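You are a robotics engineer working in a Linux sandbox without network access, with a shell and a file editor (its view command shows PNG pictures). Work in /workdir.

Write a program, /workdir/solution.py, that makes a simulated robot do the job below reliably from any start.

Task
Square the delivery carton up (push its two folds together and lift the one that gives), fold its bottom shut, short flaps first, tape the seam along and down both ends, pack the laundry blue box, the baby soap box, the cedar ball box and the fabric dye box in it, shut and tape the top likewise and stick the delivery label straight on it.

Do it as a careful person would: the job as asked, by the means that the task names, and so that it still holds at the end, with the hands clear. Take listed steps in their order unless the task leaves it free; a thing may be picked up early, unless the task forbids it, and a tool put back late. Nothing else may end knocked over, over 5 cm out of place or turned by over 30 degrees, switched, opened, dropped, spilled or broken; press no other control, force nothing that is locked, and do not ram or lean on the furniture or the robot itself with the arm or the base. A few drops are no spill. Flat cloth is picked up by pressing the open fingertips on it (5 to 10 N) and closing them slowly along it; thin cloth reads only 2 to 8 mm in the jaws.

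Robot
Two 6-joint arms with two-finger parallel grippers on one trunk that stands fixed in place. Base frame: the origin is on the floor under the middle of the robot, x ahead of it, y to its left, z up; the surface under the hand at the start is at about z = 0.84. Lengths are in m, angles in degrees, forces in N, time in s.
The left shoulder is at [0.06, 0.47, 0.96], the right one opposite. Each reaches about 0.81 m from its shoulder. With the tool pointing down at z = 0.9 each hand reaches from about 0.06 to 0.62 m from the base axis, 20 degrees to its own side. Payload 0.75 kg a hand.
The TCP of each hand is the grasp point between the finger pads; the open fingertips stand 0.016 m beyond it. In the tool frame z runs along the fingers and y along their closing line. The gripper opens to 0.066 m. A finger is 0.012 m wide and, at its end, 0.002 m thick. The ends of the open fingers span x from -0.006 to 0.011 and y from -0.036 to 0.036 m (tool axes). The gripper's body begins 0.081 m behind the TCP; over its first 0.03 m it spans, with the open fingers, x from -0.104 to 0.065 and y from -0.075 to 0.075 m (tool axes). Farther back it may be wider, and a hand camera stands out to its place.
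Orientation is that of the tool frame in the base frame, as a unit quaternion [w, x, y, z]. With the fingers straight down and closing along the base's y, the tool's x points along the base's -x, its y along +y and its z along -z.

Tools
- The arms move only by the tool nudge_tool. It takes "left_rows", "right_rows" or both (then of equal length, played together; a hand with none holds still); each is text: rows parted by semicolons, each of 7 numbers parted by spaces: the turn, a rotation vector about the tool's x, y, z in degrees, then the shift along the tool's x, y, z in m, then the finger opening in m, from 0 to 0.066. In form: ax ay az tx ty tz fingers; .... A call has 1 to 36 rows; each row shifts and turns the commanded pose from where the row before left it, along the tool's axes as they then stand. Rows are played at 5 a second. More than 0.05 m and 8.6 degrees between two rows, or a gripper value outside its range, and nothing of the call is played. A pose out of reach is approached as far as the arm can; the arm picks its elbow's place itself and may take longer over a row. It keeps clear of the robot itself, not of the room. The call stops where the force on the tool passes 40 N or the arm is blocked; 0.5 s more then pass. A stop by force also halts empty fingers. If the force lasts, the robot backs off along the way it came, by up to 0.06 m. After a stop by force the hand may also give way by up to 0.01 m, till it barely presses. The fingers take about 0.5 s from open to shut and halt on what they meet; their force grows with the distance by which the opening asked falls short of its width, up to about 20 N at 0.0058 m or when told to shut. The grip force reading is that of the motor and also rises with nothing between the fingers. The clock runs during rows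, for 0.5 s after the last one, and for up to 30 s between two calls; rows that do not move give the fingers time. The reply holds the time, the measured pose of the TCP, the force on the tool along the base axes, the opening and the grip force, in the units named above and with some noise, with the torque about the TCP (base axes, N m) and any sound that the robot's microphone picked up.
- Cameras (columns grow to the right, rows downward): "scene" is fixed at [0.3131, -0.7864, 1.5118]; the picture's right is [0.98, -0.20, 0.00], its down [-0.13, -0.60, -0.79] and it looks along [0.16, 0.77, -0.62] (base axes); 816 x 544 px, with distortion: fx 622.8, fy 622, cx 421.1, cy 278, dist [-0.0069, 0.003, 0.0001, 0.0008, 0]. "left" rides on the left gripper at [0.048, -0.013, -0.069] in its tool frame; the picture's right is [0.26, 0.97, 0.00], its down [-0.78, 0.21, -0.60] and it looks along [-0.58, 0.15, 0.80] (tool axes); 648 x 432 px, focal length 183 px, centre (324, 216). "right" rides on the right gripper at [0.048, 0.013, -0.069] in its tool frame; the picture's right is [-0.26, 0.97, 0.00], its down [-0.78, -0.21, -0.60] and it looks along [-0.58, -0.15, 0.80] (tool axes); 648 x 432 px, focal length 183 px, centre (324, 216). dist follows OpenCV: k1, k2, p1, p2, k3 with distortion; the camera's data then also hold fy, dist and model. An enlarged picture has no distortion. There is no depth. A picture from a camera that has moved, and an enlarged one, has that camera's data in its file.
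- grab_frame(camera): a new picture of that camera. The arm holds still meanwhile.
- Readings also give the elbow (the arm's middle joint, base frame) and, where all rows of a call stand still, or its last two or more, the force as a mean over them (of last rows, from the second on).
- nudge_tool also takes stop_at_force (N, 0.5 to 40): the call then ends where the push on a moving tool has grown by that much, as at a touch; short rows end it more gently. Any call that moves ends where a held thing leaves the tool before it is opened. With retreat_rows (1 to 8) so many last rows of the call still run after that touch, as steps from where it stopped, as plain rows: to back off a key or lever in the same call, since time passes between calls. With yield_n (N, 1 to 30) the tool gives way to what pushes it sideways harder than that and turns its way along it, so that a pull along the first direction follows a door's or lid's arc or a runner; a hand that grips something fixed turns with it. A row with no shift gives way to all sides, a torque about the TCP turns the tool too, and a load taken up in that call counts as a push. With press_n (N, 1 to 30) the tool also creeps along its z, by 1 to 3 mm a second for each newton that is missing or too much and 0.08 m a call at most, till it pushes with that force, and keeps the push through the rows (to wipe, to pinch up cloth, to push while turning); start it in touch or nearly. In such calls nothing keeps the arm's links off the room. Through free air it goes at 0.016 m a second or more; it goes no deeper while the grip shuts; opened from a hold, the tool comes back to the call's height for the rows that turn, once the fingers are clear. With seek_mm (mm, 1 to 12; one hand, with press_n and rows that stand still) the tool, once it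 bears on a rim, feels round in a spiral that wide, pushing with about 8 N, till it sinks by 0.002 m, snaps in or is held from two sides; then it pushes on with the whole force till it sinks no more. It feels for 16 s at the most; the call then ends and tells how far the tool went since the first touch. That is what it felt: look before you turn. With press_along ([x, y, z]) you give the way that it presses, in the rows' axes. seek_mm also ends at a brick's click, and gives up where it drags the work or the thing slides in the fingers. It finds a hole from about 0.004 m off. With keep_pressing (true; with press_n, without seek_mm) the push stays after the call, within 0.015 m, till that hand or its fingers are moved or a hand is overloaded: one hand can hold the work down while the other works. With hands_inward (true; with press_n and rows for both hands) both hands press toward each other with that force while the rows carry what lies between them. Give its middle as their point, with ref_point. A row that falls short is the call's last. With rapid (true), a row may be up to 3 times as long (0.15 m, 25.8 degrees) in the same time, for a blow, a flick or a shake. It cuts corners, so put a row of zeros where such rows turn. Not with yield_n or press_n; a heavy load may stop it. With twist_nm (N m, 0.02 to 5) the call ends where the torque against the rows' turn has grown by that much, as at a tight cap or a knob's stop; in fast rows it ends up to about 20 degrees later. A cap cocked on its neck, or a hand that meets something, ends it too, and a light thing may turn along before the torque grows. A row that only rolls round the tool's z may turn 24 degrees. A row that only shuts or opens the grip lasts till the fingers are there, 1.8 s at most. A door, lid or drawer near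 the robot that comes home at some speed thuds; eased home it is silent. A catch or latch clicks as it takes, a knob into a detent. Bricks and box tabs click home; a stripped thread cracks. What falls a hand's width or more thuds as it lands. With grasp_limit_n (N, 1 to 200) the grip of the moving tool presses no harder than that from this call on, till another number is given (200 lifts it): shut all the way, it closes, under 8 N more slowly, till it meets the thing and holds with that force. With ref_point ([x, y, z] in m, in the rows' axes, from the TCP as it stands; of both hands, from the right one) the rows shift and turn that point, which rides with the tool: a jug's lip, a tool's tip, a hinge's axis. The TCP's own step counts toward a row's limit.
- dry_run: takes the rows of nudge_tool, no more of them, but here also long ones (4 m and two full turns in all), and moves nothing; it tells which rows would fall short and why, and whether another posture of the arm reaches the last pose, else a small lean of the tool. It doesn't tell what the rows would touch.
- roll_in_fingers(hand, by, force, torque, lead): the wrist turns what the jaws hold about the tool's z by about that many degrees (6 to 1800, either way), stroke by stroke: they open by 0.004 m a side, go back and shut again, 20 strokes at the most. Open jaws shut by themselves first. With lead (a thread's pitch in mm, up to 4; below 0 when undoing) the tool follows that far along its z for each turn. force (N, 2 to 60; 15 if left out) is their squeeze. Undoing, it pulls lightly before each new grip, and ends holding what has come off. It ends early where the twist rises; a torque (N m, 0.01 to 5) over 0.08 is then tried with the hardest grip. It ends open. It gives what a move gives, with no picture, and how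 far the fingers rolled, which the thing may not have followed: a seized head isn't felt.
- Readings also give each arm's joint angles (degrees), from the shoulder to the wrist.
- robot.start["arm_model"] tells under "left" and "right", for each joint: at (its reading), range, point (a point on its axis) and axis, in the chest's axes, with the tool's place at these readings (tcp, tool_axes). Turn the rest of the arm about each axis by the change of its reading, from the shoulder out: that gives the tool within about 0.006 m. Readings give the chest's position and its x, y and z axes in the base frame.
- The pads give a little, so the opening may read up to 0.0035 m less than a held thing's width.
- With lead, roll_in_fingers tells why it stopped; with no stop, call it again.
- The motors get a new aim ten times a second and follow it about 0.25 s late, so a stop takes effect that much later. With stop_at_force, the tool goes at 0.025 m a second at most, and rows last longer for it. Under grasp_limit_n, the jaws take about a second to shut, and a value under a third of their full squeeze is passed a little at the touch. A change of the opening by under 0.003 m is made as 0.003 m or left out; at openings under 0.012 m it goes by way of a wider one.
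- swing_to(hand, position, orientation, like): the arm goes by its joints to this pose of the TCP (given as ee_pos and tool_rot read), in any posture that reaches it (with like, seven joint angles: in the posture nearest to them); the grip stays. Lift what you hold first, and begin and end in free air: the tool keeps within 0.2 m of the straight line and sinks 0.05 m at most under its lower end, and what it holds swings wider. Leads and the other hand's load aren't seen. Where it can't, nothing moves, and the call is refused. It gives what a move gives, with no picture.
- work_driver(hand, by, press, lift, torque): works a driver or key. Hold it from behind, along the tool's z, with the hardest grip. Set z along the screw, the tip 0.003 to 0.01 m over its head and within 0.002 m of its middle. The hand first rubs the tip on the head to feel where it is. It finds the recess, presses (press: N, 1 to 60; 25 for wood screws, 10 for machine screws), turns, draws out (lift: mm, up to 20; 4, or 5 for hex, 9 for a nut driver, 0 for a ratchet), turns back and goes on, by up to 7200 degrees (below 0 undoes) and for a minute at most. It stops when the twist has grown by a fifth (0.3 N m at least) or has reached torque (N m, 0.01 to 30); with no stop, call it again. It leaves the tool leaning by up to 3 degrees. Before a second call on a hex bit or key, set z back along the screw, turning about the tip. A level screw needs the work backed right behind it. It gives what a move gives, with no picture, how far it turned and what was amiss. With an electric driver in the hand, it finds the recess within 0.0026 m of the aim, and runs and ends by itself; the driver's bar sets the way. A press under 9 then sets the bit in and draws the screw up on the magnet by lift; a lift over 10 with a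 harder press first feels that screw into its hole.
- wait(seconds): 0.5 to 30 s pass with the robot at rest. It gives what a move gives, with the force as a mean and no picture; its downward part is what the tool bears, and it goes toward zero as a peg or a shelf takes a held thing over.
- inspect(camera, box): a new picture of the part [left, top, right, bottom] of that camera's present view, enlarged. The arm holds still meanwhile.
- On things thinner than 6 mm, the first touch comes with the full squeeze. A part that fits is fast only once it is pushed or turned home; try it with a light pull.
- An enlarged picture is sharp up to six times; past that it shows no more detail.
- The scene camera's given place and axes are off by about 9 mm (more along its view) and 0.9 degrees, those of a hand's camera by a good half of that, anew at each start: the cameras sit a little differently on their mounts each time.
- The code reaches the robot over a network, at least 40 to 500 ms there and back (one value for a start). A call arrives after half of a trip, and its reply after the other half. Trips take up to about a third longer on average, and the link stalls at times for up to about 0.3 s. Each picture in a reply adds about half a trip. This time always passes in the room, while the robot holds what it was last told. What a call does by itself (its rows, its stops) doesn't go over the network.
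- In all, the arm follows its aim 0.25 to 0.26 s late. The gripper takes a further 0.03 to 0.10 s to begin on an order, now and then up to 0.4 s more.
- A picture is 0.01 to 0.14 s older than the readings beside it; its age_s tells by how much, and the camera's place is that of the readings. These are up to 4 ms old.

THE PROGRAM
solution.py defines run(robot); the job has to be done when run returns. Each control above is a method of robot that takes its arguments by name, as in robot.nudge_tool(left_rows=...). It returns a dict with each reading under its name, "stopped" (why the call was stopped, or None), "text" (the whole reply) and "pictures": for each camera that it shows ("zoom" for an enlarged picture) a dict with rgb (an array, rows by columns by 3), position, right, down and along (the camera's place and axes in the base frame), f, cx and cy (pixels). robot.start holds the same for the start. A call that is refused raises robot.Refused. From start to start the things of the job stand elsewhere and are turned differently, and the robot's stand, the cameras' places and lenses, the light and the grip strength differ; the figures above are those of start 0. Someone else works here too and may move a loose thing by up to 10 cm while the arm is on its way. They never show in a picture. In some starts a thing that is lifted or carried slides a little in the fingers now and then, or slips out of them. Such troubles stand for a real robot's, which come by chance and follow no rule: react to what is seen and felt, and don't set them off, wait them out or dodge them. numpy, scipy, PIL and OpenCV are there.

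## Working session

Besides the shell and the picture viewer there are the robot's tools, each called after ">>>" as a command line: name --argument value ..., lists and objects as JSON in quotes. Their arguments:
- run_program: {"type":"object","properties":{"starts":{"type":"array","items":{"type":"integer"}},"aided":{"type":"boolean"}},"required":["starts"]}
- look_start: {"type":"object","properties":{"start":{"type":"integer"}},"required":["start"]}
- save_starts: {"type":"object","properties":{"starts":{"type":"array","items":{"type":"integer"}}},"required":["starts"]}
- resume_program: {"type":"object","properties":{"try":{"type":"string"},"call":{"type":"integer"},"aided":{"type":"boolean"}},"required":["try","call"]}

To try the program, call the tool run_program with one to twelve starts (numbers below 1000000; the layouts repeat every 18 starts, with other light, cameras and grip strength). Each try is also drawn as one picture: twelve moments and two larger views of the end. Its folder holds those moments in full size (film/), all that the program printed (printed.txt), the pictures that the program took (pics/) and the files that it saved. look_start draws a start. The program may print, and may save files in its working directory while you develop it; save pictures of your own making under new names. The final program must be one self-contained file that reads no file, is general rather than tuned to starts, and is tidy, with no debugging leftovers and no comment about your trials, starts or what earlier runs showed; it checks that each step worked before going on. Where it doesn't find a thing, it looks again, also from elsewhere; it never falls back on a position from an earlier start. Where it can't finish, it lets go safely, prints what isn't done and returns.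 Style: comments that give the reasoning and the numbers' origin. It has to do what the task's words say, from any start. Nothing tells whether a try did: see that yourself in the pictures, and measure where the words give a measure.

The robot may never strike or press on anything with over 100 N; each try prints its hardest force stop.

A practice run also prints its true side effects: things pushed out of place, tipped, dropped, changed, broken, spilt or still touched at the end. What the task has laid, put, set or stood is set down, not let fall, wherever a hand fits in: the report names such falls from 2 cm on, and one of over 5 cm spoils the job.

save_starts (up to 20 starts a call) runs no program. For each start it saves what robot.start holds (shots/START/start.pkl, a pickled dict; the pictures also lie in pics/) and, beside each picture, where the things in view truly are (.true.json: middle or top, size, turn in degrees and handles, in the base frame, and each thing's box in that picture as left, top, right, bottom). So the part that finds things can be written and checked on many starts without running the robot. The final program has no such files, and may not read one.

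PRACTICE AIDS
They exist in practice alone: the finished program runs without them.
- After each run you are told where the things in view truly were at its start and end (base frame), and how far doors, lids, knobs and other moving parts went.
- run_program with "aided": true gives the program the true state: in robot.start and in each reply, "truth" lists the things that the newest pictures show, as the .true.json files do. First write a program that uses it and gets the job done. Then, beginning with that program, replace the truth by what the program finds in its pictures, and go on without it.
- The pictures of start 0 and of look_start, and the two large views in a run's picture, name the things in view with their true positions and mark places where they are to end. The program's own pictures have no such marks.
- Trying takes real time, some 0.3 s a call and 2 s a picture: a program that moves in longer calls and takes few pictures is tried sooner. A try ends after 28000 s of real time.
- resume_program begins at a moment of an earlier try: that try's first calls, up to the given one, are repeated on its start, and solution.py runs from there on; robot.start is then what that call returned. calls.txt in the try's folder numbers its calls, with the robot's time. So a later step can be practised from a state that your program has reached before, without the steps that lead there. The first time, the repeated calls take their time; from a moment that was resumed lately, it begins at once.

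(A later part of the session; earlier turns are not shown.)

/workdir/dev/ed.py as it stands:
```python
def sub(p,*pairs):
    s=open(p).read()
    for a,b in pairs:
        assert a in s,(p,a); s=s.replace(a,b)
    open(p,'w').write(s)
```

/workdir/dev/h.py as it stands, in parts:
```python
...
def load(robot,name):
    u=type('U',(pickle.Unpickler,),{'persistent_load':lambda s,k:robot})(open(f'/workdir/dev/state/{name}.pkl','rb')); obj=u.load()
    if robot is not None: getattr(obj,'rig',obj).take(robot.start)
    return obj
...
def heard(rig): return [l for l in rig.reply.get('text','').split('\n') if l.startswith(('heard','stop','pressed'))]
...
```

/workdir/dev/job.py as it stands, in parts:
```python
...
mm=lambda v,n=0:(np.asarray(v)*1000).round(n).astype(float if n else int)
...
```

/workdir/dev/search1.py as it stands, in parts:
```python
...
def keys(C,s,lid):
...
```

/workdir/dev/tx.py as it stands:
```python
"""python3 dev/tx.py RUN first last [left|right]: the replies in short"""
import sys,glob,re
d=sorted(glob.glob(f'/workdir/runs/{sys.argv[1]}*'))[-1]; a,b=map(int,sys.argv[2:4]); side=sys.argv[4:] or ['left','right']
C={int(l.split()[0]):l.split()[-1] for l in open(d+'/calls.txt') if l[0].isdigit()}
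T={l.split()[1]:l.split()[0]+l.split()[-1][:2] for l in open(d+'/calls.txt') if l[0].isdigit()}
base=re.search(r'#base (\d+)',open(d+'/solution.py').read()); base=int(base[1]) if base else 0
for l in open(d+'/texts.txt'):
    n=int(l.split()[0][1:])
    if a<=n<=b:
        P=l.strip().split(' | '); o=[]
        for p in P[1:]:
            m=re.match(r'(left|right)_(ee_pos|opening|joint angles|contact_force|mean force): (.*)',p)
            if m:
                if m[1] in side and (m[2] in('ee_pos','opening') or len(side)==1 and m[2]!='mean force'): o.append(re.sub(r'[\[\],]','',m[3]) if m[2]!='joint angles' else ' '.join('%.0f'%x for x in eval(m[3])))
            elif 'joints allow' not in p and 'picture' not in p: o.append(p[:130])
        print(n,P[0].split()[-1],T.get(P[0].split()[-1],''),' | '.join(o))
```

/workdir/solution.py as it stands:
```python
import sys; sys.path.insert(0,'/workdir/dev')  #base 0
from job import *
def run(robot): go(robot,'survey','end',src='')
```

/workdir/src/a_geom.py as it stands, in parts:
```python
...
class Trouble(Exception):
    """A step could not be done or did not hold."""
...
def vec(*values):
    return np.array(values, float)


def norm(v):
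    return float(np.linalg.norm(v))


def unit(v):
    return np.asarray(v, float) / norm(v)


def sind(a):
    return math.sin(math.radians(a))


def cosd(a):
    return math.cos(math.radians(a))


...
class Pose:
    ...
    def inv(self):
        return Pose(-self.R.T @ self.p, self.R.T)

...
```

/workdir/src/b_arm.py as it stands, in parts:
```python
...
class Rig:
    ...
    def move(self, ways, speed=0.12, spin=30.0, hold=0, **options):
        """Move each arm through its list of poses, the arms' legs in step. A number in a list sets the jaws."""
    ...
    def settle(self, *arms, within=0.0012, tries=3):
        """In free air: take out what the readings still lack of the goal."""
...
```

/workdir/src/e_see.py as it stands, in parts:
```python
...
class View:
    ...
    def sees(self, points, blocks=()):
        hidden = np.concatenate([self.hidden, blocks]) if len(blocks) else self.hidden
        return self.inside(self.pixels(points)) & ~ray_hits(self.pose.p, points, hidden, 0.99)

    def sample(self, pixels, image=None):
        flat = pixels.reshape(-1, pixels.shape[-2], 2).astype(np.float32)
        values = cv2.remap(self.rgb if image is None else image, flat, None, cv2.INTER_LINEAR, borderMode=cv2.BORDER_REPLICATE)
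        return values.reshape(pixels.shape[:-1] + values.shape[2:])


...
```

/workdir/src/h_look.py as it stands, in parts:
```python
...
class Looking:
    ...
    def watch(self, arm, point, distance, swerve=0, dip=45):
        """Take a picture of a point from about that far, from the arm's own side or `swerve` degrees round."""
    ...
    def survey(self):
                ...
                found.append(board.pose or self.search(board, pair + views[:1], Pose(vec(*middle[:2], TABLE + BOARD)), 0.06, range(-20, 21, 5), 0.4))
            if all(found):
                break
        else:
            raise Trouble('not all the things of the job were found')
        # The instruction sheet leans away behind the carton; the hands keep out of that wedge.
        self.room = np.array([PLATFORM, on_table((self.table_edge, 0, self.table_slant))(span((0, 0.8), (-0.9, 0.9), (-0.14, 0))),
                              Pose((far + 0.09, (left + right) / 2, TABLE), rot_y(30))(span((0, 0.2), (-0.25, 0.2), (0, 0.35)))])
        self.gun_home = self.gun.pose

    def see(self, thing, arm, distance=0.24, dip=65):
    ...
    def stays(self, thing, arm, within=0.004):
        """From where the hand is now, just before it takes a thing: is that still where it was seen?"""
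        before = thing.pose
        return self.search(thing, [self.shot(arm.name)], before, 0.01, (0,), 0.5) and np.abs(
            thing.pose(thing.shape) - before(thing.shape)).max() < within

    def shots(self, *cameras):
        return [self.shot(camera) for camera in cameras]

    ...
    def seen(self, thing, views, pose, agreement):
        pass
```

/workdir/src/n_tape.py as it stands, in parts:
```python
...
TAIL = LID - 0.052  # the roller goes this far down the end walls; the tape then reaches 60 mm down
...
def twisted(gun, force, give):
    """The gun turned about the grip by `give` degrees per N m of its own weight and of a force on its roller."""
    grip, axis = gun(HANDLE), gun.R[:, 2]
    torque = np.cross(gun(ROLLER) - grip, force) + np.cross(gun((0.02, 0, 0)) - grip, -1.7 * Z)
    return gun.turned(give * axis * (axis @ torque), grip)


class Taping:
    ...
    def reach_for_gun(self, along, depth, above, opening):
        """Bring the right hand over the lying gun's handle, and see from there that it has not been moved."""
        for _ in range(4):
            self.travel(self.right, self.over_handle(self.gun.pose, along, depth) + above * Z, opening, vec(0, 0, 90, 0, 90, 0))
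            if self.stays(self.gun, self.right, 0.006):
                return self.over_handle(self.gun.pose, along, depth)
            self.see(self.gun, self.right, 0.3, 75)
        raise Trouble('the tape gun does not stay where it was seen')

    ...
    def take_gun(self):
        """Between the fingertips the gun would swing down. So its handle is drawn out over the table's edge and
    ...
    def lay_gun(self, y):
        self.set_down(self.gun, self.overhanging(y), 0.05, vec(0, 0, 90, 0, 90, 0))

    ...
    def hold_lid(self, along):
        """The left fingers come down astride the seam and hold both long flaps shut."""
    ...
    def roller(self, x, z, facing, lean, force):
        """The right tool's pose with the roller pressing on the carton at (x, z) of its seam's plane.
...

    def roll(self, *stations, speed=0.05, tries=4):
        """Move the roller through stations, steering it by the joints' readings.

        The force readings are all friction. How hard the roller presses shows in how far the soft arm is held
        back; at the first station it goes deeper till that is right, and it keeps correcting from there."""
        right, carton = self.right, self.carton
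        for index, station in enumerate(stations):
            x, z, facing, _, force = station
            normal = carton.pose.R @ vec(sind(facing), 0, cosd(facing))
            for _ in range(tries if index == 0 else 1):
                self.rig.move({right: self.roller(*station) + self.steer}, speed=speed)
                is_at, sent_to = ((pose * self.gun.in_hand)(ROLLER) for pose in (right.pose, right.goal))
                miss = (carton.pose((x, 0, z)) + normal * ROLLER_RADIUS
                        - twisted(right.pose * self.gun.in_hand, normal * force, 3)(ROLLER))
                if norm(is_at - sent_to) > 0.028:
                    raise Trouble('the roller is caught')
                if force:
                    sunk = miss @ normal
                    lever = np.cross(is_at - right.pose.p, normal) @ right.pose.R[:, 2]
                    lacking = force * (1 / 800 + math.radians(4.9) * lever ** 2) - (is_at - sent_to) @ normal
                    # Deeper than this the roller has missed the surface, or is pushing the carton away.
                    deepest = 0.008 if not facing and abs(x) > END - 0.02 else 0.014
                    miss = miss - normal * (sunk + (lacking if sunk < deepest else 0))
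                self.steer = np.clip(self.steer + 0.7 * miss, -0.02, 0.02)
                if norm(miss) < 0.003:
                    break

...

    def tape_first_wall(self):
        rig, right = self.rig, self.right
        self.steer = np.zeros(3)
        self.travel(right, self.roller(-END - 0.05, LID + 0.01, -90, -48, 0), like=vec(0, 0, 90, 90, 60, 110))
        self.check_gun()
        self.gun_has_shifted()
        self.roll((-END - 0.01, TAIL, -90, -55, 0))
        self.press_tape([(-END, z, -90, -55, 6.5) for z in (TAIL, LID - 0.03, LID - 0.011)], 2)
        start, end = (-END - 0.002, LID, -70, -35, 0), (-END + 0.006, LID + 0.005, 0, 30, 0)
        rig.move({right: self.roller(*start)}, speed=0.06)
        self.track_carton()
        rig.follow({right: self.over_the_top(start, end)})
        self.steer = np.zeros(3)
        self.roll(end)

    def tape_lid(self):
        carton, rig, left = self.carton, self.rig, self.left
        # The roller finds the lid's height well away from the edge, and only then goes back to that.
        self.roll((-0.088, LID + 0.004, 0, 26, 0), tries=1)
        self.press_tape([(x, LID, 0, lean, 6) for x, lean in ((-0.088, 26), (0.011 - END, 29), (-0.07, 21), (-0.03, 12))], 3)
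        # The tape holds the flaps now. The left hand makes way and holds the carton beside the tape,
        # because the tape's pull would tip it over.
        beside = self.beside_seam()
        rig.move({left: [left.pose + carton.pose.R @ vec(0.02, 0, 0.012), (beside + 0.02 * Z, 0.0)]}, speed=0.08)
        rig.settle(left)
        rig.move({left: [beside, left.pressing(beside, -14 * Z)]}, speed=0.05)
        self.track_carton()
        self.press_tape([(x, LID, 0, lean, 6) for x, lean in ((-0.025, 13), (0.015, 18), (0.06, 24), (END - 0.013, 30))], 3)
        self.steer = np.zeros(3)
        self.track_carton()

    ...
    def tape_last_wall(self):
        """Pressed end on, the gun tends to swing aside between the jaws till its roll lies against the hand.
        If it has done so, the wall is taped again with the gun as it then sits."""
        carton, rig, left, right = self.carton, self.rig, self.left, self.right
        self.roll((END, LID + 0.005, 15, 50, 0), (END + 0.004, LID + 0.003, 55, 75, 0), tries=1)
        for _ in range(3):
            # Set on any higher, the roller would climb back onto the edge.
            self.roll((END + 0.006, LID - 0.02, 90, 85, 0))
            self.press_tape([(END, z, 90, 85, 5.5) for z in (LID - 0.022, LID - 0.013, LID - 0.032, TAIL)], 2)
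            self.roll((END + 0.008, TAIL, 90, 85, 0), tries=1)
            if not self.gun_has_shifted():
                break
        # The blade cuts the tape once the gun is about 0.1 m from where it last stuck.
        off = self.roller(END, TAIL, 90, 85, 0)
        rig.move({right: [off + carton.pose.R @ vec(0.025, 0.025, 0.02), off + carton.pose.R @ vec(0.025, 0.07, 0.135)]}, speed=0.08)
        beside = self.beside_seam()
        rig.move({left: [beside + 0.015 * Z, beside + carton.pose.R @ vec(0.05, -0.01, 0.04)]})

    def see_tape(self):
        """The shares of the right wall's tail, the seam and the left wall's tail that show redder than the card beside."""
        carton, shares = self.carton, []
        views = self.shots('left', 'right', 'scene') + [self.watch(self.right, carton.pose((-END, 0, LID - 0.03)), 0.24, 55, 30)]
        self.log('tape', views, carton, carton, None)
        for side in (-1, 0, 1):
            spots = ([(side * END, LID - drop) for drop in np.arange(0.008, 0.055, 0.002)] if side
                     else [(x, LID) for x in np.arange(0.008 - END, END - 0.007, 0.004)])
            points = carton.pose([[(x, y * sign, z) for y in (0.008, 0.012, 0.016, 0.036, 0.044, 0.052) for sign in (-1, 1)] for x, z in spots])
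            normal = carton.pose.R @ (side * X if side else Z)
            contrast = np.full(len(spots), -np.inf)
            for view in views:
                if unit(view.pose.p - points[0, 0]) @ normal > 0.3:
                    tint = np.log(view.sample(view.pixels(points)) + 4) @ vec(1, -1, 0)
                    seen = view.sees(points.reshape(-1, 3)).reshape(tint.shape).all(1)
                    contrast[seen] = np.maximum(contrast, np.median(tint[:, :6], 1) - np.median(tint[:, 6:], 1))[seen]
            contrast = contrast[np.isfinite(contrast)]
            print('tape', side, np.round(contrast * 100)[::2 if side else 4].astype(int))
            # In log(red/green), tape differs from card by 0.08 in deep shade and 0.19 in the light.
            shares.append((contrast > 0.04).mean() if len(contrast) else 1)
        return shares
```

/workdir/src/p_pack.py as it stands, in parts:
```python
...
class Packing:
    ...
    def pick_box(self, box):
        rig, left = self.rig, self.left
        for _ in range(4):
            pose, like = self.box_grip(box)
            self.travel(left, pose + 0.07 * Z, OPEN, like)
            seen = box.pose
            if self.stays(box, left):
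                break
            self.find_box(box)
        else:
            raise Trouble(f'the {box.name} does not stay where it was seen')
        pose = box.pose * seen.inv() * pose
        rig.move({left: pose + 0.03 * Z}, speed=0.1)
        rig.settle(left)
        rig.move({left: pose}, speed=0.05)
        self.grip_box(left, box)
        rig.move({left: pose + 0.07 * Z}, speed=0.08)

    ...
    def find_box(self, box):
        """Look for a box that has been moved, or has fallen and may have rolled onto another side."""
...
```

```bash
cd /workdir; grep -h -o ".\{60\}snap.\{40\}" runs/111_start8/texts.txt | head -3; grep -h -o "microphone[^.]*\.\|hear[^.]*\." runs/11*/texts.txt | sed 's/[0-9.]\+/N/g' | sort | uniq -c | sort -rn | head; grep -n "def heard" -A3 dev/*.py; grep -n "rips" src/*.py
```

```text
dev/h.py:114:def heard(rig): return [l for l in rig.reply.get('text','').split('\n') if l.startswith(('heard','stop','pressed'))]
dev/h.py-115-def canon(c,s=120):
dev/h.py-116-    """relabel so that z is up and x points to azimuth ~s"""
dev/h.py-117-    P,sh,F=c.pose,c.shear,c.flaps.copy()
src/b_arm.py:191:        self.rips = 0  # how often the tape has been heard coming off its roll
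src/b_arm.py:324:            self.rips += len(re.findall(r'\brip\b', reply['text']))
src/n_tape.py:201:    def press_tape(self, stations, rips):
src/n_tape.py:202:        """The tape rips off its roll for about every 30 mm that sticks. If that is not heard as often as it should,
src/n_tape.py:204:        before = self.rig.rips
src/n_tape.py:208:            if self.rig.rips >= before + rips:
src/n_tape.py:218:        self.strips += 1
src/n_tape.py:225:            if self.strips < 3:
src/n_tape.py:227:            print('! Even after three strips, the tape does not show everywhere.')
src/n_tape.py:228:        self.strips = 0
src/z_job.py:11:        self.strips = 0  # how often the present seam has been taped
```

```bash
cd /workdir; grep -h -o "heard: [^|]*" runs/11*/texts.txt | cut -c1-110 | sed 's/[0-9.]\+/N/g' | sort | uniq -c | sort -rn | head -12; grep -n "" runs/111_start8/log.txt | sed -n '/== pack1/,/== pack2/p;/== tape2/,/== home/p' | cut -c1-170
```

```text
    248 heard: rip
     23 heard: snap
     21 heard: rip, rip
      5 heard: snap, rip
      2 heard: rip, snap, rip
      1 heard: thud
58:== pack1 call 345 t=418 made 342
59:[347] see laundry 0.73 err [0.1 -0.9 -0.2] yaw -0.0
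60:! pack the laundry blue box: the laundry blue box is not between the jaws
61: at call 351 grip_box:84 < pick_box:77 < pack:171 < <lambda>:38 < attempt:79
62:[360] see carton 0.80 [335 -120 892] s 134 sh 88 [-37 3 -34 1] err [1.4 -0.1 -0.5] 0.2 0.8 [2 2 0 0]
63:! pack the laundry blue box: not yet
64:[362] see laundry 0.00 err [-63. 2.5 -0.2] yaw 7.0
65:[365] see laundry 0.88 err [0.4 -0.9 -0.1] yaw -0.6
66:[365] see laundry 0.78 err [-2.3 -0.5 2.8] yaw 0.6
67:[368] see laundry 0.80 err [0.2 -0.9 -0.3] yaw 0.0
68:[382] see laundry held 0.69 err [-0.4 2.3 -1.6] yaw -0.6 tilt 21
69:[386] see laundry held 0.87 err [-0.5 -1.5 -0.6] yaw -0.3 tilt 21
70:[391] see laundry held 0.94 err [0.3 -0.1 -0.2] yaw -0.5 tilt 10
71:[399] see carton 0.74 [336 -121 892] s 134 sh 88 [-39 3 -32 4] err [2.1 -0.8 -0.4] 0.3 0.4 [0 2 2 3]
72:[401] see laundry held 0.77 err [-1. 1.5 -0.2] yaw -0.0 tilt 18
73:packed laundry blue box 0.6547619047619047
74:[414] see carton 0.82 [335 -120 892] s 134 sh 88 [-38 2 -34 2] err [1. -0.1 -0.5] 0.1 0.3 [1 1 0 0]
75:== pack2 call 414 t=488 made 411
102:== tape2 call 578 t=681 made 575
103:[580] see gun 0.79 err [3.7 0.8 -0.1] yaw 0.7
104:[582] see gun 0.66 err [4.3 1.6 -0. ] yaw 0.6
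105:[591] see gun held 0.68 roller err [-2 -2 -4] piv 20.9 true 21.5 [-69 17 -6]
106:! tape the top: the gun has slid in the jaws
107: at call 591 check_gun:96 < take_gun:79 < tape:213 < <lambda>:51 < attempt:79
108:[598] see gun held 0.70 roller err [-3 -3 -6] piv 20.2 true 21.1 [-69 17 -6]
109:[611] see carton 0.86 [333 -120 892] s 134 sh 87 [54 91 53 90] err [0.4 0.3 -0.2] 0.0 -0.5 [1 2 1 1]
110:! tape the top: not yet
111:[613] see gun 0.80 err [4. 0.9 -0. ] yaw 0.3
112:[615] see gun 0.67 err [4.5 1.4 -0. ] yaw 0.3
113:[624] see gun held 0.75 roller err [-2 0 -2] piv -0.3 true 0.3 [-70 16 -54]
114:[628] see carton 0.74 [331 -119 892] s 134 sh 87 [53 90 52 90] err [-1.4 1.5 -0.5] -0.0 -0.6 [0 1 0 1]
115:refused right [46. -2. 60. 0. 122. 46.] [-7. 8. 105. 107. 54. 111.] it found no way there; nothing moved
116:[636] see carton 0.85 [332 -123 891] s 134 sh 87 [91 90 91 90] err [-0.3 -2.5 -1.4] -0.1 -0.5 [1 0 1 0]
117:[636] see gun held 0.56 roller err [-5 -3 -3] piv -0.4 true -0.1 [-67 19 -53]
118:[647] see carton 0.75 [332 -123 891] s 134 sh 87 [90 90 77 90] err [-0.3 -2.2 -1.2] -0.2 -0.4 [0 0 -13 0]
119:[663] see carton 0.87 [333 -120 892] s 134 sh 87 [92 90 92 90] err [0.9 -1.2 -0.4] -0.1 -0.6 [1 0 1 0]
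120:[669] see carton 0.89 [333 -120 892] s 134 sh 87 [91 90 91 90] err [1. -1.1 -0.4] 0.1 -0.7 [1 0 1 0]
121:[683] see carton 0.81 [333 -120 892] s 134 sh 87 [90 90 90 89] err [0.9 -0.8 -0.1] -0.0 -0.7 [0 0 0 -1]
122:[683] see gun held 0.71 roller err [-4 1 -4] piv -4.5 true -0.8 [-69 18 -55]
123:refused right [113. 21. 85. 83. -69. 22.] [24. -31. 140. 62. 33. 18.] it found no way there; nothing moved
124:refused right [77. -0. 107. 75. -28. 20.] [24. -31. 140. 62. 33. 18.] it found no way there; nothing moved
125:[703] see carton 0.86 [332 -119 892] s 134 sh 87 [92 90 88 90] err [0.3 -0. -0.1] -0.0 -0.6 [2 0 -2 0]
126:tape -1 [12 12 11 11 12 11 11 11 10 11 11 11]
127:tape 0 [28 23 23 22 23 23 23 23 23 24 23 22 21 21]
128:tape 1 [27 26 26 25 25 25 26 25 25 25 25 26]
129:== home call 708 t=845 made 702
```

```bash
cd /workdir/dev; cat > /tmp/t5.py <<'E'
import sys; sys.path.insert(0,'/workdir/dev')
from job import *
f=open('/workdir/runs/111_start8/trace.pkl','rb'); rs=[]
while True:
    try: rs.append(pickle.load(f))
    except EOFError: break
print(rs[0].keys())
for r in rs:
    if 344<=r['n']<=354:
        t=r['truth'].get('laundry blue box'); print(r['n'],t and (mm(t['centre']),t['yaw']),mm(r['arms'][0][0]))
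E
python3 /tmp/t5.py; python3 tx.py 111_start8 346 352 | cut -c1-250
```

```text
dict_keys(['n', 't', 'truth', 'heard', 'stop', 'arms', 'carton', 'gun'])
344 (array([432, 204, 869]), -89.52591227527402) [ 262   40 1123]
345 (array([432, 204, 869]), -89.52591227527402) [ 262   40 1123]
346 (array([432, 204, 869]), -89.52591227527402) [432 226 948]
347 (array([432, 204, 869]), -89.52591227527402) [432 226 948]
348 (array([490, 203, 869]), -92.52591227527402) [432 227 909]
349 (array([491, 202, 869]), -92.52591227527402) [435 227 895]
350 (array([492, 202, 869]), -92.52591227527402) [432 229 876]
351 (array([495, 200, 869]), -96.52591227527402) [432 229 876]
352 (array([495, 200, 869]), -96.52591227527402) [432 229 876]
353 (array([495, 200, 869]), -96.52591227527402) [432 229 875]
354 (array([495, 200, 869]), -96.52591227527402) [432 229 875]
346 531.8 343sw 0.4399 0.2258 0.9529 | 0.0658 | 0.2271 -0.2647 1.1236 | 0.0659
347 taken  
348 533.2 345nu 0.4409 0.2273 0.9129 | 0.0658 | 0.227 -0.2648 1.1237 | 0.0659
349 534.4 346nu 0.4437 0.2276 0.8985 | 0.0638 | 0.2269 -0.2649 1.1237 | 0.0659
350 539.4 347nu 0.4411 0.2301 0.8797 | 0.0 | 0.2267 -0.2651 1.1238 | 0.0659
351 541.0 348nu 0.4408 0.23 0.8793 | 0.0658 | 0.2266 -0.2652 1.1238 | 0.0659
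352 541.8 349nu 0.4407 0.23 0.8792 | 0.0659 | 0.2268 -0.2654 1.1241 | 0.0659
```

```bash
cd /workdir; python3 - <<'E'
import sys; sys.path.insert(0,'dev')
from ed import *
sub('src/b_arm.py',
("        self.rips = 0  # how often the tape has been heard coming off its roll\n","        self.heard = {'rip': 0, 'snap': 0}  # how often the tape has been heard coming off its roll, and being cut\n"),
("""            self.rips += len(re.findall(r'\\brip\\b', reply['text']))
""","""            for sound in self.heard:
                self.heard[sound] += len(re.findall(rf'\\b{sound}\\b', reply['text']))
"""))
s=open('src/n_tape.py').read()
a=s.index("    def roll(self, *stations"); b=s.index("    def tape_first_wall")
s=s[:a]+'''    def roll(self, x, z, facing, lean, force, tries=4, speed=0.05):
        """Move the roller on to a place, steering it by the joints' readings.

        The force readings are all friction. How hard the roller presses shows in how far the soft arm is held
        back, and it goes deeper till that is right."""
        right, carton = self.right, self.carton
        normal = carton.pose.R @ vec(sind(facing), 0, cosd(facing))
        for _ in range(tries):
            self.rig.move({right: self.roller(x, z, facing, lean, force) + self.steer}, speed=speed)
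            is_at, sent_to = ((pose * self.gun.in_hand)(ROLLER) for pose in (right.pose, right.goal))
            miss = (carton.pose((x, 0, z)) + normal * ROLLER_RADIUS
                    - twisted(right.pose * self.gun.in_hand, normal * force, 3)(ROLLER))
            if norm(is_at - sent_to) > 0.028:
                raise Trouble('the roller is caught')
            if force:
                sunk = miss @ normal
                lever = np.cross(is_at - right.pose.p, normal) @ right.pose.R[:, 2]
                lacking = force * (1 / 800 + math.radians(4.9) * lever ** 2) - (is_at - sent_to) @ normal
                # Deeper than this the roller has slipped off the lid's edge, or is pushing the carton away.
                deepest = 0.008 if not facing and abs(x) > END - 0.02 else 0.014
                miss = miss - normal * (sunk + (lacking if sunk < deepest else 0))
            self.steer = np.clip(self.steer + 0.7 * miss, -0.02, 0.02)
            if norm(miss) < 0.003:
                break

    def press_tape(self, places, rips, further=()):
        """The tape rips off its roll for every 20 mm that stick. If that is not heard as often as it should be,
        the roller goes over the places again, a little harder and further."""
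        before = self.rig.heard['rip']
        for more, way in ((0, places), (1.5, [*places, *further])):
            for index, (*place, force) in enumerate(way):
                self.roll(*place, force + more, 2 if index else 6, 0.035)
            if self.rig.heard['rip'] >= before + rips:
                break

    def tape(self, aside):
        """One strip up the right wall, along the seam and down the left wall; then the gun is laid down at y = aside."""
        self.take_gun()
        self.hold_lid(0.072)
        self.in_one_piece, snaps = False, self.rig.heard['snap']
        self.tape_first_wall()
        self.tape_lid()
        self.tape_last_wall()
        self.strips += 1
        self.in_one_piece = self.rig.heard['snap'] == snaps
        self.cut_tape()
        self.lay_gun(aside)

    def is_taped(self):
        if self.carton.flaps[TOP, [FAR, NEAR]].min() < 84:
            return False
        if not (self.in_one_piece and self.shows_tape()):
            if self.strips < 3:
                return False
            print('! Even after three strips, the tape does not show everywhere.')
        self.strips = 0
        return True

'''+s[b:]
a=s.index("    def see_tape")
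s=s[:a]+'''    def shows_tape(self):
        """Whether the seam and both tails show redder than the card beside them, without a gap."""
        carton, whole = self.carton, True
        views = self.shots('left', 'right', 'scene') + [self.watch(self.right, carton.pose((-END, 0, LID - 0.03)), 0.24, 55, 30)]
        self.log('tape', views, carton, carton, None)
        for side in (-1, 0, 1):
            spots = ([(side * END, LID - drop) for drop in np.arange(0.008, 0.053, 0.004)] if side
                     else [(x, LID) for x in np.arange(0.008 - END, END - 0.007, 0.004)])
            across = np.outer((0.008, 0.012, 0.016, 0.036, 0.044, 0.052), (-1, 1)).ravel()  # the tape is 48 mm wide
            points = carton.pose([[(x, y, z) for y in across] for x, z in spots])
            normal = carton.pose.R @ (side * X if side else Z)
            contrast, sharpness = np.zeros((2, len(views), len(spots)))
            for index, view in enumerate(views):
                if unit(view.pose.p - points[0, 0]) @ normal > 0.3:
                    pixels = view.pixels(points)
                    tint = np.log(view.sample(pixels) + 4) @ vec(1, -1, 0)
                    contrast[index] = np.median(tint[:, :6], 1) - np.median(tint[:, 6:], 1)
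                    sharpness[index] = (np.linalg.norm(np.gradient(pixels[:, 0], axis=0), axis=1)
                                        * view.sees(points.reshape(-1, 3)).reshape(tint.shape).all(1))
            # Glare may hide the tape from one camera; a blurred view may hide a gap.
            contrast = np.where(sharpness > sharpness.max(0) / 2, contrast, -1).max(0)[sharpness.any(0)]
            print('tape', side, np.round(contrast * 100)[::1 if side else 3].astype(int))
            # In log(red/green), tape differs from card by 0.08 in deep shade and by 0.2 in the light.
            whole &= (contrast < 0.045).sum() < 2
        return whole
'''
open('src/n_tape.py','w').write(s)
sub('src/n_tape.py',
("        self.roll((-END - 0.01, TAIL, -90, -55, 0))\n","        self.roll(-END - 0.01, TAIL, -90, -55, 0)\n"),
("        self.press_tape([(-END, z, -90, -55, 6.5) for z in (TAIL, LID - 0.03, LID - 0.011)], 2)\n",
 "        places = [(-END, z, -90, -55, 6.5) for z in (TAIL, LID - 0.03, LID - 0.01, LID - 0.004)]\n        self.press_tape(places[:3], 3, places[3:])\n"),
("        self.roll(end)\n","        self.roll(*end)\n"),
("""        # The roller finds the lid's height well away from the edge, and only then goes back to that.
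        self.roll((-0.088, LID + 0.004, 0, 26, 0), tries=1)
        self.press_tape([(x, LID, 0, lean, 6) for x, lean in ((-0.088, 26), (0.011 - END, 29), (-0.07, 21), (-0.03, 12))], 3)
""","""        self.press_tape([(x, LID, 0, np.interp(x, (-END, -0.03), (31, 12)), 6) for x in np.linspace(0.008 - END, -0.03, 4)], 4)
"""),
("""        self.press_tape([(x, LID, 0, lean, 6) for x, lean in ((-0.025, 13), (0.015, 18), (0.06, 24), (END - 0.013, 30))], 3)
""","""        self.press_tape([(x, LID, 0, np.interp(x, (-0.03, END), (12, 31)), 6) for x in np.linspace(-0.028, END - 0.013, 6)], 5)
"""),
("""        carton, rig, left, right = self.carton, self.rig, self.left, self.right
        self.roll((END, LID + 0.005, 15, 50, 0), (END + 0.004, LID + 0.003, 55, 75, 0), tries=1)
""","""        self.roll(END, LID + 0.005, 15, 50, 0, tries=1)
        self.roll(END + 0.004, LID + 0.003, 55, 75, 0, tries=1)
"""),
("self.roll((END + 0.006, LID - 0.02, 90, 85, 0))","self.roll(END + 0.006, LID - 0.02, 90, 85, 0)"),
("LID - 0.032, TAIL)], 2)","LID - 0.032, TAIL)], 3)"),
("self.roll((END + 0.008, TAIL, 90, 85, 0), tries=1)","self.roll(END + 0.008, TAIL, 90, 85, 0, tries=1)"),
("""        # The blade cuts the tape once the gun is about 0.1 m from where it last stuck.
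""",'''
    def cut_tape(self):
        """The blade cuts the tape once the gun is about 0.1 m from where it last stuck. Then the left hand lets go."""
        carton, rig, left, right = self.carton, self.rig, self.left, self.right
'''),
("""            if self.stays(self.gun, self.right, 0.006):
""","""            if self.stays(self.gun, self.right, 0.006):
                self.gun_home = self.gun_home or self.gun.pose
"""))
sub('src/h_look.py',("        self.gun_home = self.gun.pose\n",""))
sub('src/z_job.py',("        self.strips = 0  # how often the present seam has been taped\n","        self.strips, self.in_one_piece = 0, False  # how often the present seam has been taped, and how the last time\n"))
sub('src/p_pack.py',("""            seen = box.pose
            if self.stays(box, left):
                break
            self.find_box(box)
        else:
            raise Trouble(f'the {box.name} does not stay where it was seen')
        pose = box.pose * seen.inv() * pose
        rig.move({left: pose + 0.03 * Z}, speed=0.1)
        rig.settle(left)
""","""            grip = box.pose.inv() * pose
            if self.stays(box, left):
                pose = box.pose * grip
                rig.move({left: pose + 0.03 * Z}, speed=0.1)
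                rig.settle(left)
                if self.stays(box, left, 0.006):
                    break
                rig.move({left: pose + 0.07 * Z})
            self.find_box(box)
        else:
            raise Trouble(f'the {box.name} does not stay where it was seen')
"""))
E
cat src/l_square.py src/m_close.py src/o_turn.py; grep -n gun_home src/*.py
```

```text
from h_look import *
# ---------------------------------------------------------------- squaring the carton

OVERBEND = 132  # the corners keep six tenths of this; much less lets the tube fall flat again


def sweep(start, end):
    return np.linspace(start, end, 2 + int(abs(end - start) / 6))


class Squaring:
    def open_tube(self):
        """The left fingertips push against the left fold's flap and hold the lower wall by the 4 mm that its own flap
        stands out. The right ones push the right fold toward them and lift it."""
        rig, left, right = self.rig, self.left, self.right
        place = place_of(self.carton)
        across = -0.04  # lifted any farther from the left hand, the carton would tip and slip from under it

        def lip(x, z):
            """The left tool with its foremost corner x beyond the lower flap's edge."""
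            return tip(place((x - HINGE[0] - FLAP + 0.006 * sind(slant), along, z)), place.R @ aim(slant, 42, 90))

        def fold(angle, radius=WIDE - 0.007, dip=None):
            """The right tool with its rear finger at the fold: alone, it fits between that and the tape gun's board."""
            R = place.R @ aim(90, dip or np.interp(angle, (0, 14, 45, 90), (83, 66, 62, 40)), 90)
            return tip(place((across, -LONG / 2 - radius * cosd(angle), 0.003 + radius * sind(angle))) + R[:, 1] * OPEN / 2, R)

        for slant, along in ((-25, 0), (-35, 0), (-45, 0.01), (-55, 0.025), (-62, 0.042), (-62, 0.06)):
            if left.stretch(lip(0.01, 0)) < REACH:
                break
        gap = distances(place([(across, -LONG / 2 - WIDE, 0.005)]), self.boards[0].blocks()).min()
        beside = fold(0, WIDE + np.clip(gap - 0.007, 0.003, 0.007))
        self.travel(right, beside + 0.05 * Z, OPEN)
        self.travel(left, lip(-0.01, 0.05), 0)
        self.carton_stays()
        rig.move({left: lip(-0.01, 0.012), right: beside + 0.016 * Z}, speed=0.06)
        rig.settle(left, right)
        # The lip is only 3.5 mm high, so the left fingers feel for the table first.
        rig.move({left: left.pressing(lip(-0.01, 0), -3 * Z), right: beside}, speed=0.03)
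        table = left.pose.ahead(TIP).p[2] - TABLE
        self.note(f'felt {table:.4f} {slant} gap {gap:.3f}')
        rig.move({left: lip(-0.01, table + 0.008)}, speed=0.03)
        rig.settle(left, within=0.0008)
        rig.move({left: lip(0.007, table + 0.008)}, speed=0.03)
        rig.move({left: left.pressing(lip(0.007, table + CARD), -9 * Z)}, speed=0.03)
        reached = 0
        for angle in (0, 8, 18, 40, OVERBEND):
            self.note(f'lift {reached} {left.pose.ahead(TIP).p[2] - TABLE - table:.4f}')
            if left.pose.ahead(TIP).p[2] < TABLE + table + CARD / 3:
                break  # the left fingers have dropped off the lip
            rig.move({right: [fold(angle) for angle in sweep(reached, angle)]}, speed=0.07 if angle else 0.03)
            reached = angle
        else:
            self.dwell()
        back = [fold(angle, dip=40) for angle in sweep(OVERBEND, 60)] if reached == OVERBEND else map(fold, sweep(reached, 2))
        rig.move({right: list(back)}, speed=0.07)
        rig.move({right: right.goal.ahead(-0.06), left: [lip(0.004, 0.012), lip(-0.04, 0.03)]}, speed=0.08)
        self.carton = lying(place, 78 if reached == OVERBEND else 3)

    def stand_tube(self, goal):
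        """The right jaws reach into the tube and take its upper wall behind the flap's crease. They push it square,
        and stand it on its top flaps at `goal`, with the wall that they hold toward the robot."""
        rig, right = self.rig, self.right
        place, shear = place_of(self.carton), self.carton.shear
        grip = tip(vec(0, WIDE / 2 + CARD / 2, 0.009 - HINGE[0]), EYE)

        def at(angle):
            carton = lying(place, angle)
            return carton.pose * (grip + vec(-cosd(angle), sind(angle) - 1, 0) * WIDE / 2)

        self.travel(right, at(shear).ahead(-0.11), 0.04, like=vec(85, 15, 125, -95, 87, -127))
        self.carton_stays()
        rig.move({right: at(shear).ahead(-0.05)})
        rig.settle(right)
        rig.move({right: [at(shear), 0.0]}, speed=0.08, hold=2)
        if not 0.001 < right.opening < 0.006:
            raise Trouble('the wall is not between the jaws')
        # Bent to their stop at 135 degrees, the corners come to rest square. The table's friction holds the lower wall.
        for shift, press in ((-0.035, 5), (0, 8), (0, 8)):
            if shear > 86:
                break
            place = place + shift * Y
            rig.move({right: at(shear) + 0.004 * Z}, speed=0.08)
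            rig.move({right: [right.pressing(at(angle), -press * Z) for angle in sweep(shear, 135)]}, speed=0.07)
            self.dwell()
            rig.move({right: [right.pressing(at(angle), -press * Z) for angle in sweep(135, 92)]}, speed=0.07)
            rig.move({right: at(90) + 0.012 * Z}, speed=0.06)
            views = self.shots('left', 'scene')
            carton, agreement = self.fit_carton(views, lying(place + 0.012 * Z, 85), vec(5, 15, 3, 1, 1, 2))
            self.seen_carton(views, carton, agreement)
            shear = carton.shear if agreement > 0.6 else 80
        right.load = (0.12, -grip.p, right.opening)
        end = Pose(goal.p, goal.R @ np.diag([-1.0, 1, -1])) * grip
        rig.move({right: at(90) + vec(-0.02, -0.02, 0.065)})
        last = right.posture(end + 0.035 * Z, right.q_goal)
        if last is None:
            raise Trouble('the carton cannot be turned upright')
        way = [right.forward(q) for q in np.linspace(right.q_goal, last, 14)]
        self.carton = Carton(goal, 90)
        rig.move({right: [pose + Z * max(0, TABLE + 0.03 - Carton(pose * grip.inv(), 90).blocks()[..., 2].min())
                          for pose in way]}, speed=0.15)
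        rig.move({right: [end + 0.015 * Z, end - 0.001 * Z]}, speed=0.05)
        right.load = None
        rig.move({right: 0.03}, hold=2)
        rig.move({right: end.ahead(-0.1)})
from l_square import *
# ---------------------------------------------------------------- shutting an end


CREASED = 84  # short flaps that rest any higher jam the long ones
WRIST_LIMIT = 117  # the level right hand turns no farther left than this, beside the carton


def crease_force(bend):
    """A long crease takes about 7.5 N at 58 mm, once it is bent by 20 degrees; a short one two thirds of that."""
    return 7.5 * min(max(bend / 20, 0), 1)


class Closing:
    """Folds the flaps of the end that faces up."""

    def fold_short_flaps(self):
        # Both flaps are pushed at once, so the forces cancel; two fingertips on each keep the open tube square.
        carton, rig = self.carton, self.rig
        taped = carton.flaps[BOTTOM, NEAR] > 45
        grip = {self.left: OPEN, self.right: 0.012 if taped else OPEN}

        def at(arm, angle):
            wall = LEFT if arm is self.left else RIGHT
            R = (aim(carton.seam - 180, np.interp(angle, (0, 90), (28, 37))) if arm is self.left
                 else aim(min(carton.seam, WRIST_LIMIT if taped else 180), np.interp(angle, (0, 90), (12, 42))))
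            pose = carton.touch(wall, angle, 0, np.interp(angle, (30, 100), (0.058, 0.05)), R, grip[arm])
            return pose, -carton.flap(wall, angle).R[:, 2] * crease_force(angle) * 0.66

        for arm in (self.right, self.left):
            self.travel(arm, at(arm, -25)[0] + 0.02 * Z, grip[arm])
        self.carton_stays()
        rig.move({arm: [arm.pressing(*at(arm, angle)) for angle in sweep(-25, 104)] for arm in rig.arms}, speed=0.08)
        self.dwell()
        rig.move({arm: [at(arm, angle)[0] for angle in sweep(100, 35)] for arm in rig.arms}, speed=0.1)
        rig.move({arm: arm.goal.ahead(-0.03) + 0.03 * Z for arm in rig.arms})
        carton.flaps[TOP, [LEFT, RIGHT]] = 66

    def dwell(self):
        """Card that is held bent for ten seconds keeps six tenths of the bend."""
        self.rig.take(self.robot.wait(seconds=10))

    def crease_short_flaps(self):
        for wall in (RIGHT, LEFT):
            bend = self.carton.flaps[TOP, wall]
            if bend <= CREASED:
                self.crease_short_flap(wall, 0.017 if bend < 75 else 0.011)

    def crease_short_flap(self, wall, opening):
        """Bend a short flap far into the empty carton, so that it stays shut by itself.

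        The right fingers go down astride the wall and close: the forces stay within the hand."""
        carton, rig, right = self.carton, self.rig, self.right
        side = 1 if wall == LEFT else -1
        down = tip(carton.pose((side * (END - 0.006), -0.012, HINGE[1] - 0.023)), aim(carton.seam - 90, 80))
        self.travel(right, tip(down.ahead(TIP).p + 0.08 * Z, aim(carton.seam - 90, 72)), OPEN)
        rig.settle(right)
        rig.move({right: [down, opening]}, speed=0.06, hold=1)
        self.dwell()
        rig.move({right: [OPEN, tip(down.ahead(TIP).p + 0.08 * Z, aim(carton.seam - 90, 72))]}, speed=0.08)
        carton.flaps[TOP, wall] = 89

    def long_flap(self, arm, angle, along, begin=None):
        """Where a hand is when it has pushed its long flap to that angle; with `begin`, leaning into the push."""
        carton = self.carton
        if arm is self.left:
            # The fingers are turned toward the flap by more than they taper, so that their tip is what touches.
            wall, R = FAR, aim(carton.seam - 204, np.interp(angle, (20, 90), (18, 31)))
            pose = carton.touch(FAR, angle, -along, np.interp(angle, (50, 90), (0.06, 0.064)), R, 0)
        else:
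            wall, R = NEAR, aim(carton.seam - 90, np.interp(angle, (-50, 0, 90), (22, 40, 55)))
            pose = carton.touch(NEAR, angle, along, np.interp(angle, (30, 90), (0.06, 0.05)), R, OPEN)
        if begin is None:
            return pose
        return arm.pressing(pose, -carton.flap(wall, angle).R[:, 2] * crease_force(angle - begin))

    def long_flap_place(self, begin):
        """How far left of the middle the long flaps are pushed: as little as the left arm's reach allows."""
        return next((along for along in (0.03, 0.045, 0.06, 0.072) if self.left.stretch(
            self.long_flap(self.left, min(begin - 15, 0), along)) < REACH), 0.085)

    def fold_long_flaps(self):
        carton, rig, left, right = self.carton, self.rig, self.left, self.right
        along = self.long_flap_place(0)
        for arm, grip in ((right, OPEN), (left, 0)):
            self.travel(arm, self.long_flap(arm, -18, along) + 0.02 * Z, grip)
        self.carton_stays()
        rig.move({arm: self.long_flap(arm, -18, along) for arm in rig.arms})
        rig.settle(*rig.arms)
        rig.move({arm: [self.long_flap(arm, angle, along, 0) for angle in sweep(-18, 92)] for arm in rig.arms}, speed=0.06)
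        self.release_long_flaps({left: along, right: along})

    def release_long_flaps(self, along):
        carton, rig = self.carton, self.rig
        self.dwell()
        rig.move({arm: [self.long_flap(arm, angle, along[arm]) for angle in sweep(85, 30)] for arm in rig.arms}, speed=0.1)
        rig.move({arm: arm.goal.ahead(-0.04) + 0.02 * Z for arm in rig.arms})
        carton.flaps[TOP] = 54, 90, 54, 90

    def wedge(self, height):
        return tip(self.carton.pose((0, 0.028, HINGE[1] + height)), aim(self.carton.seam - 90, 82))

    def hold_short_flaps(self):
        """The right jaws spread between the edges of the short flaps and take them down.

        The edges catch on the tapering fingers and press the jaws together like a toggle. The jaws yield step by step,
        so that it does not snap through. Their opening tells how far up the fingers the edges sit."""
        carton, rig, right = self.carton, self.rig, self.right
        self.travel(right, self.wedge(FLAP * cosd(carton.flaps[TOP, [LEFT, RIGHT]].min()) + 0.03), 0.03)
        self.carton_stays()
        rig.settle(right)
        rig.move({right: [self.wedge(0.017), OPEN]}, speed=0.06, hold=1)
        depth, grip = 0.014, OPEN
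        for _ in range(10):
            rig.move({right: (self.wedge(-depth), grip)}, speed=0.04)
            caught = np.interp((LONG + CARD - right.opening) / 2 - FLAP, FINGER[:, 3], TIP - FINGER[:, 0])
            lack = (right.pose.p - self.wedge(-caught).p)[2]
            self.note(f'wedge {depth:.4f} {caught:.4f} {lack:.4f}')
            if lack < 0.001:
                break
            depth, grip = depth + min(lack, 0.004), min(grip, right.opening + 0.004)
        if lack > 0.006:
            raise Trouble('the short flaps do not go down')
        carton.flaps[TOP, [LEFT, RIGHT]] = 90

    def fold_long_flaps_over_goods(self):
        """Over the goods the short flaps cannot be bent far enough to stay shut, and standing up they would jam the
        long ones. So the right hand holds them, and the carton, while the left one folds the far flap over them.
        Then the left hand holds that down while the right one folds the near flap."""
        carton, rig, left, right = self.carton, self.rig, self.left, self.right
        far, near = carton.flaps[TOP, [FAR, NEAR]]
        along = self.long_flap_place(far)
        if near < 10:
            self.hold_short_flaps()
        self.travel(left, self.long_flap(left, far - 16, along) + 0.01 * Z, 0)
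        rig.settle(left)
        rig.move({left: [self.long_flap(left, angle, along, far) for angle in sweep(far - 16, 90)]}, speed=0.06)
        rig.move({left: left.pressing(self.long_flap(left, 90, along), -21 * Z)}, speed=0.04)
        if left.pose.p[2] > self.long_flap(left, 90, along).p[2] + 0.015:
            raise Trouble('the far flap does not go down')
        carton.flaps[TOP, FAR] = 90
        if near < 10:
            rig.move({right: [0.03, self.wedge(0.09)]}, speed=0.08)
        self.travel(right, self.long_flap(right, near - 16, along - 0.03), OPEN, like=vec(60, 0, 120, -40, 40, 50))
        rig.settle(right)
        rig.move({right: [self.long_flap(right, angle, along - 0.03, near) for angle in sweep(near - 16, 92)]}, speed=0.06)
        self.release_long_flaps({left: along, right: along - 0.03})
from n_tape import *
# ---------------------------------------------------------------- turning the carton over


class Turning:
    def shift_carton(self, place):
        """Slide the standing carton to a place between the shut fingertips of both hands, set on its end walls.

        Only for a carton that its folded flaps keep square: an open tube would fall flat."""
        carton, rig = self.carton, self.rig
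        way = [carton.pose.toward(Pose(vec(*place.p[:2], carton.pose.p[2]), place.R), share) for share in np.linspace(0, 1, 5)]
        blocks = self.blocks(without=carton)

        def hand(arm, R, at, out=0.0):
            pose = tip(vec(arm.side * END, 0, 0.005), R)
            return at * (pose + X * arm.side * (END + out - (pose(finger_points(0))[:, 0] * arm.side).min()))

        def free(arm, R):
            poses = [hand(arm, R, way[0], 0.03)] + [hand(arm, R, at) for at in way]
            return max(map(arm.stretch, poses)) < REACH and next((
                course[0] for course in arm.courses(poses) if gap_to(arm, course[0], carton.blocks()) > 0.02
                and min(gap_to(arm, q, blocks) for q in course) > 0.015 and min(abs(q[4]) for q in course) > 15), None)

        slants = {}
        for arm in (self.right, self.left):
            for swerve, dip in itertools.product((0, -15, 15, -30, 30, -42), (20, 10, 32)):
                R = aim(90 + 90 * arm.side + swerve, dip)
                like = free(arm, R)
                if isinstance(like, np.ndarray):
                    break
            else:
                raise Trouble(f'the {arm.name} hand cannot reach the end of the carton')
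            slants[arm] = R
            self.travel(arm, hand(arm, R, way[0], 0.03), 0, like)
        rig.move({arm: hand(arm, slants[arm], way[0], 0.008) for arm in rig.arms}, speed=0.06)
        rig.settle(*rig.arms)
        stations = [(way[0], 0), (way[0], 3)] + [(at, 6) for at in way] + [(way[-1], 3), (way[-1], 0)]
        rig.move({arm: [arm.pressing(hand(arm, slants[arm], at), at.R @ vec(-arm.side * force, 0, force / 8))
                        for at, force in stations] for arm in rig.arms}, speed=0.03, spin=12)
        rig.move({arm: hand(arm, slants[arm], way[-1], 0.03) for arm in rig.arms}, speed=0.06)
        carton.pose = way[-1]

    def turn_over(self, place):
        """Hold the taped carton between both hands by its end walls, roll it over, and set it down at `place`.

        The hands are 150 mm across and have to clear the table both before and after, which is 180 mm apart in the
        carton's axes. So the jaws are upright, and the axis lies midway between the two."""
        carton, rig = self.carton, self.rig
        pivot = vec(0, 0, (LID - HINGE[0] - FLAP) / 2)

        def hand(arm, axis, roll, out=0.0):
            seam = heading(axis.R[:, 0])
            R = aim(seam + 180 if arm is self.left else min(seam, max(carton.seam, WRIST_LIMIT)), 0, 90 - roll * arm.side)
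            return tip(axis((arm.side * (END + out), 0, 0)), R)

        def squeezing(axis, roll, force=9.0):
            return {arm: arm.pressing(hand(arm, axis, roll), -axis.R[:, 0] * arm.side * force) for arm in rig.arms}

        def bear(stations, speed):
            ways = [squeezing(*station) for station in stations]
            rig.move({arm: [way[arm] for way in ways] for arm in rig.arms}, speed=speed, spin=25)

        start = Pose(carton.pose(pivot), rot_z(carton.seam))
        end = Pose(vec(*place.p[:2], TABLE + LID - pivot[2]), place.R)
        for arm, like in ((self.right, vec(0, 45, 85, 70, 110, -45)), (self.left, vec(-65, 35, 110, -10, -55, 95))):
            self.travel(arm, hand(arm, start, 0, 0.03) + 0.025 * Z, 0.032, like)
        self.carton_stays()
        rig.move({arm: hand(arm, start, 0, 0.012) for arm in rig.arms}, speed=0.06)
        rig.settle(*rig.arms)
        rig.move({arm: hand(arm, start, 0) for arm in rig.arms}, speed=0.03)
        bear([(start, 0, force) for force in (3, 6, 9)], 0.03)
        bear([(start + height * Z, 0) for height in (0.015, 0.03, 0.045)], 0.05)
        self.carton = Carton(Pose(vec(*place.p[:2], TABLE + LID), place.R), 90, [[90] * 4, [0] * 4])
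        bear([(start + 0.045 * Z, roll) for roll in range(5, 181, 5)], 0.08)
        # With the jaws upright again, the carton can turn between them as on hinges.
        bear([(start.toward(end, share) + 0.045 * Z, 180) for share in np.linspace(0, 1, 7)[1:]], 0.06)
        bear([(end + height * Z, 180) for height in (0.03, 0.015, 0.006, 0)], 0.03)
        bear([(end, 180, force) for force in (6, 3, 0)], 0.03)
        rig.move({arm: hand(arm, end, 180, 0.012) + 0.003 * Z for arm in rig.arms}, speed=0.06)
        for arm in rig.arms:
            self.draw_back(arm)
src/n_tape.py:35:                self.gun_home = self.gun_home or self.gun.pose
src/n_tape.py:111:        if abs(self.gun.pose.p[1] - self.gun_home.p[1]) > 0.06:  # it cannot be slid up onto its board
src/n_tape.py:113:            self.lay_gun(self.gun_home.p[1])
src/n_tape.py:114:        self.slide_gun(self.gun_home)
src/n_tape.py:117:        return np.abs(self.gun.blocks() - self.gun_home(self.gun.parts)).max() < 0.025
src/z_job.py:10:        self.carton = self.gun_home = None
src/z_job.py:51:            ('tape the top', lambda: self.tape(self.gun_home.p[1]), self.is_taped, True),
src/z_job.py:125:        if self.gun_home and not self.is_gun_back():
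```

```bash
cd /workdir; python3 -c "
import sys; sys.path.insert(0,'dev')
import job"
```

```text
(no output)
```

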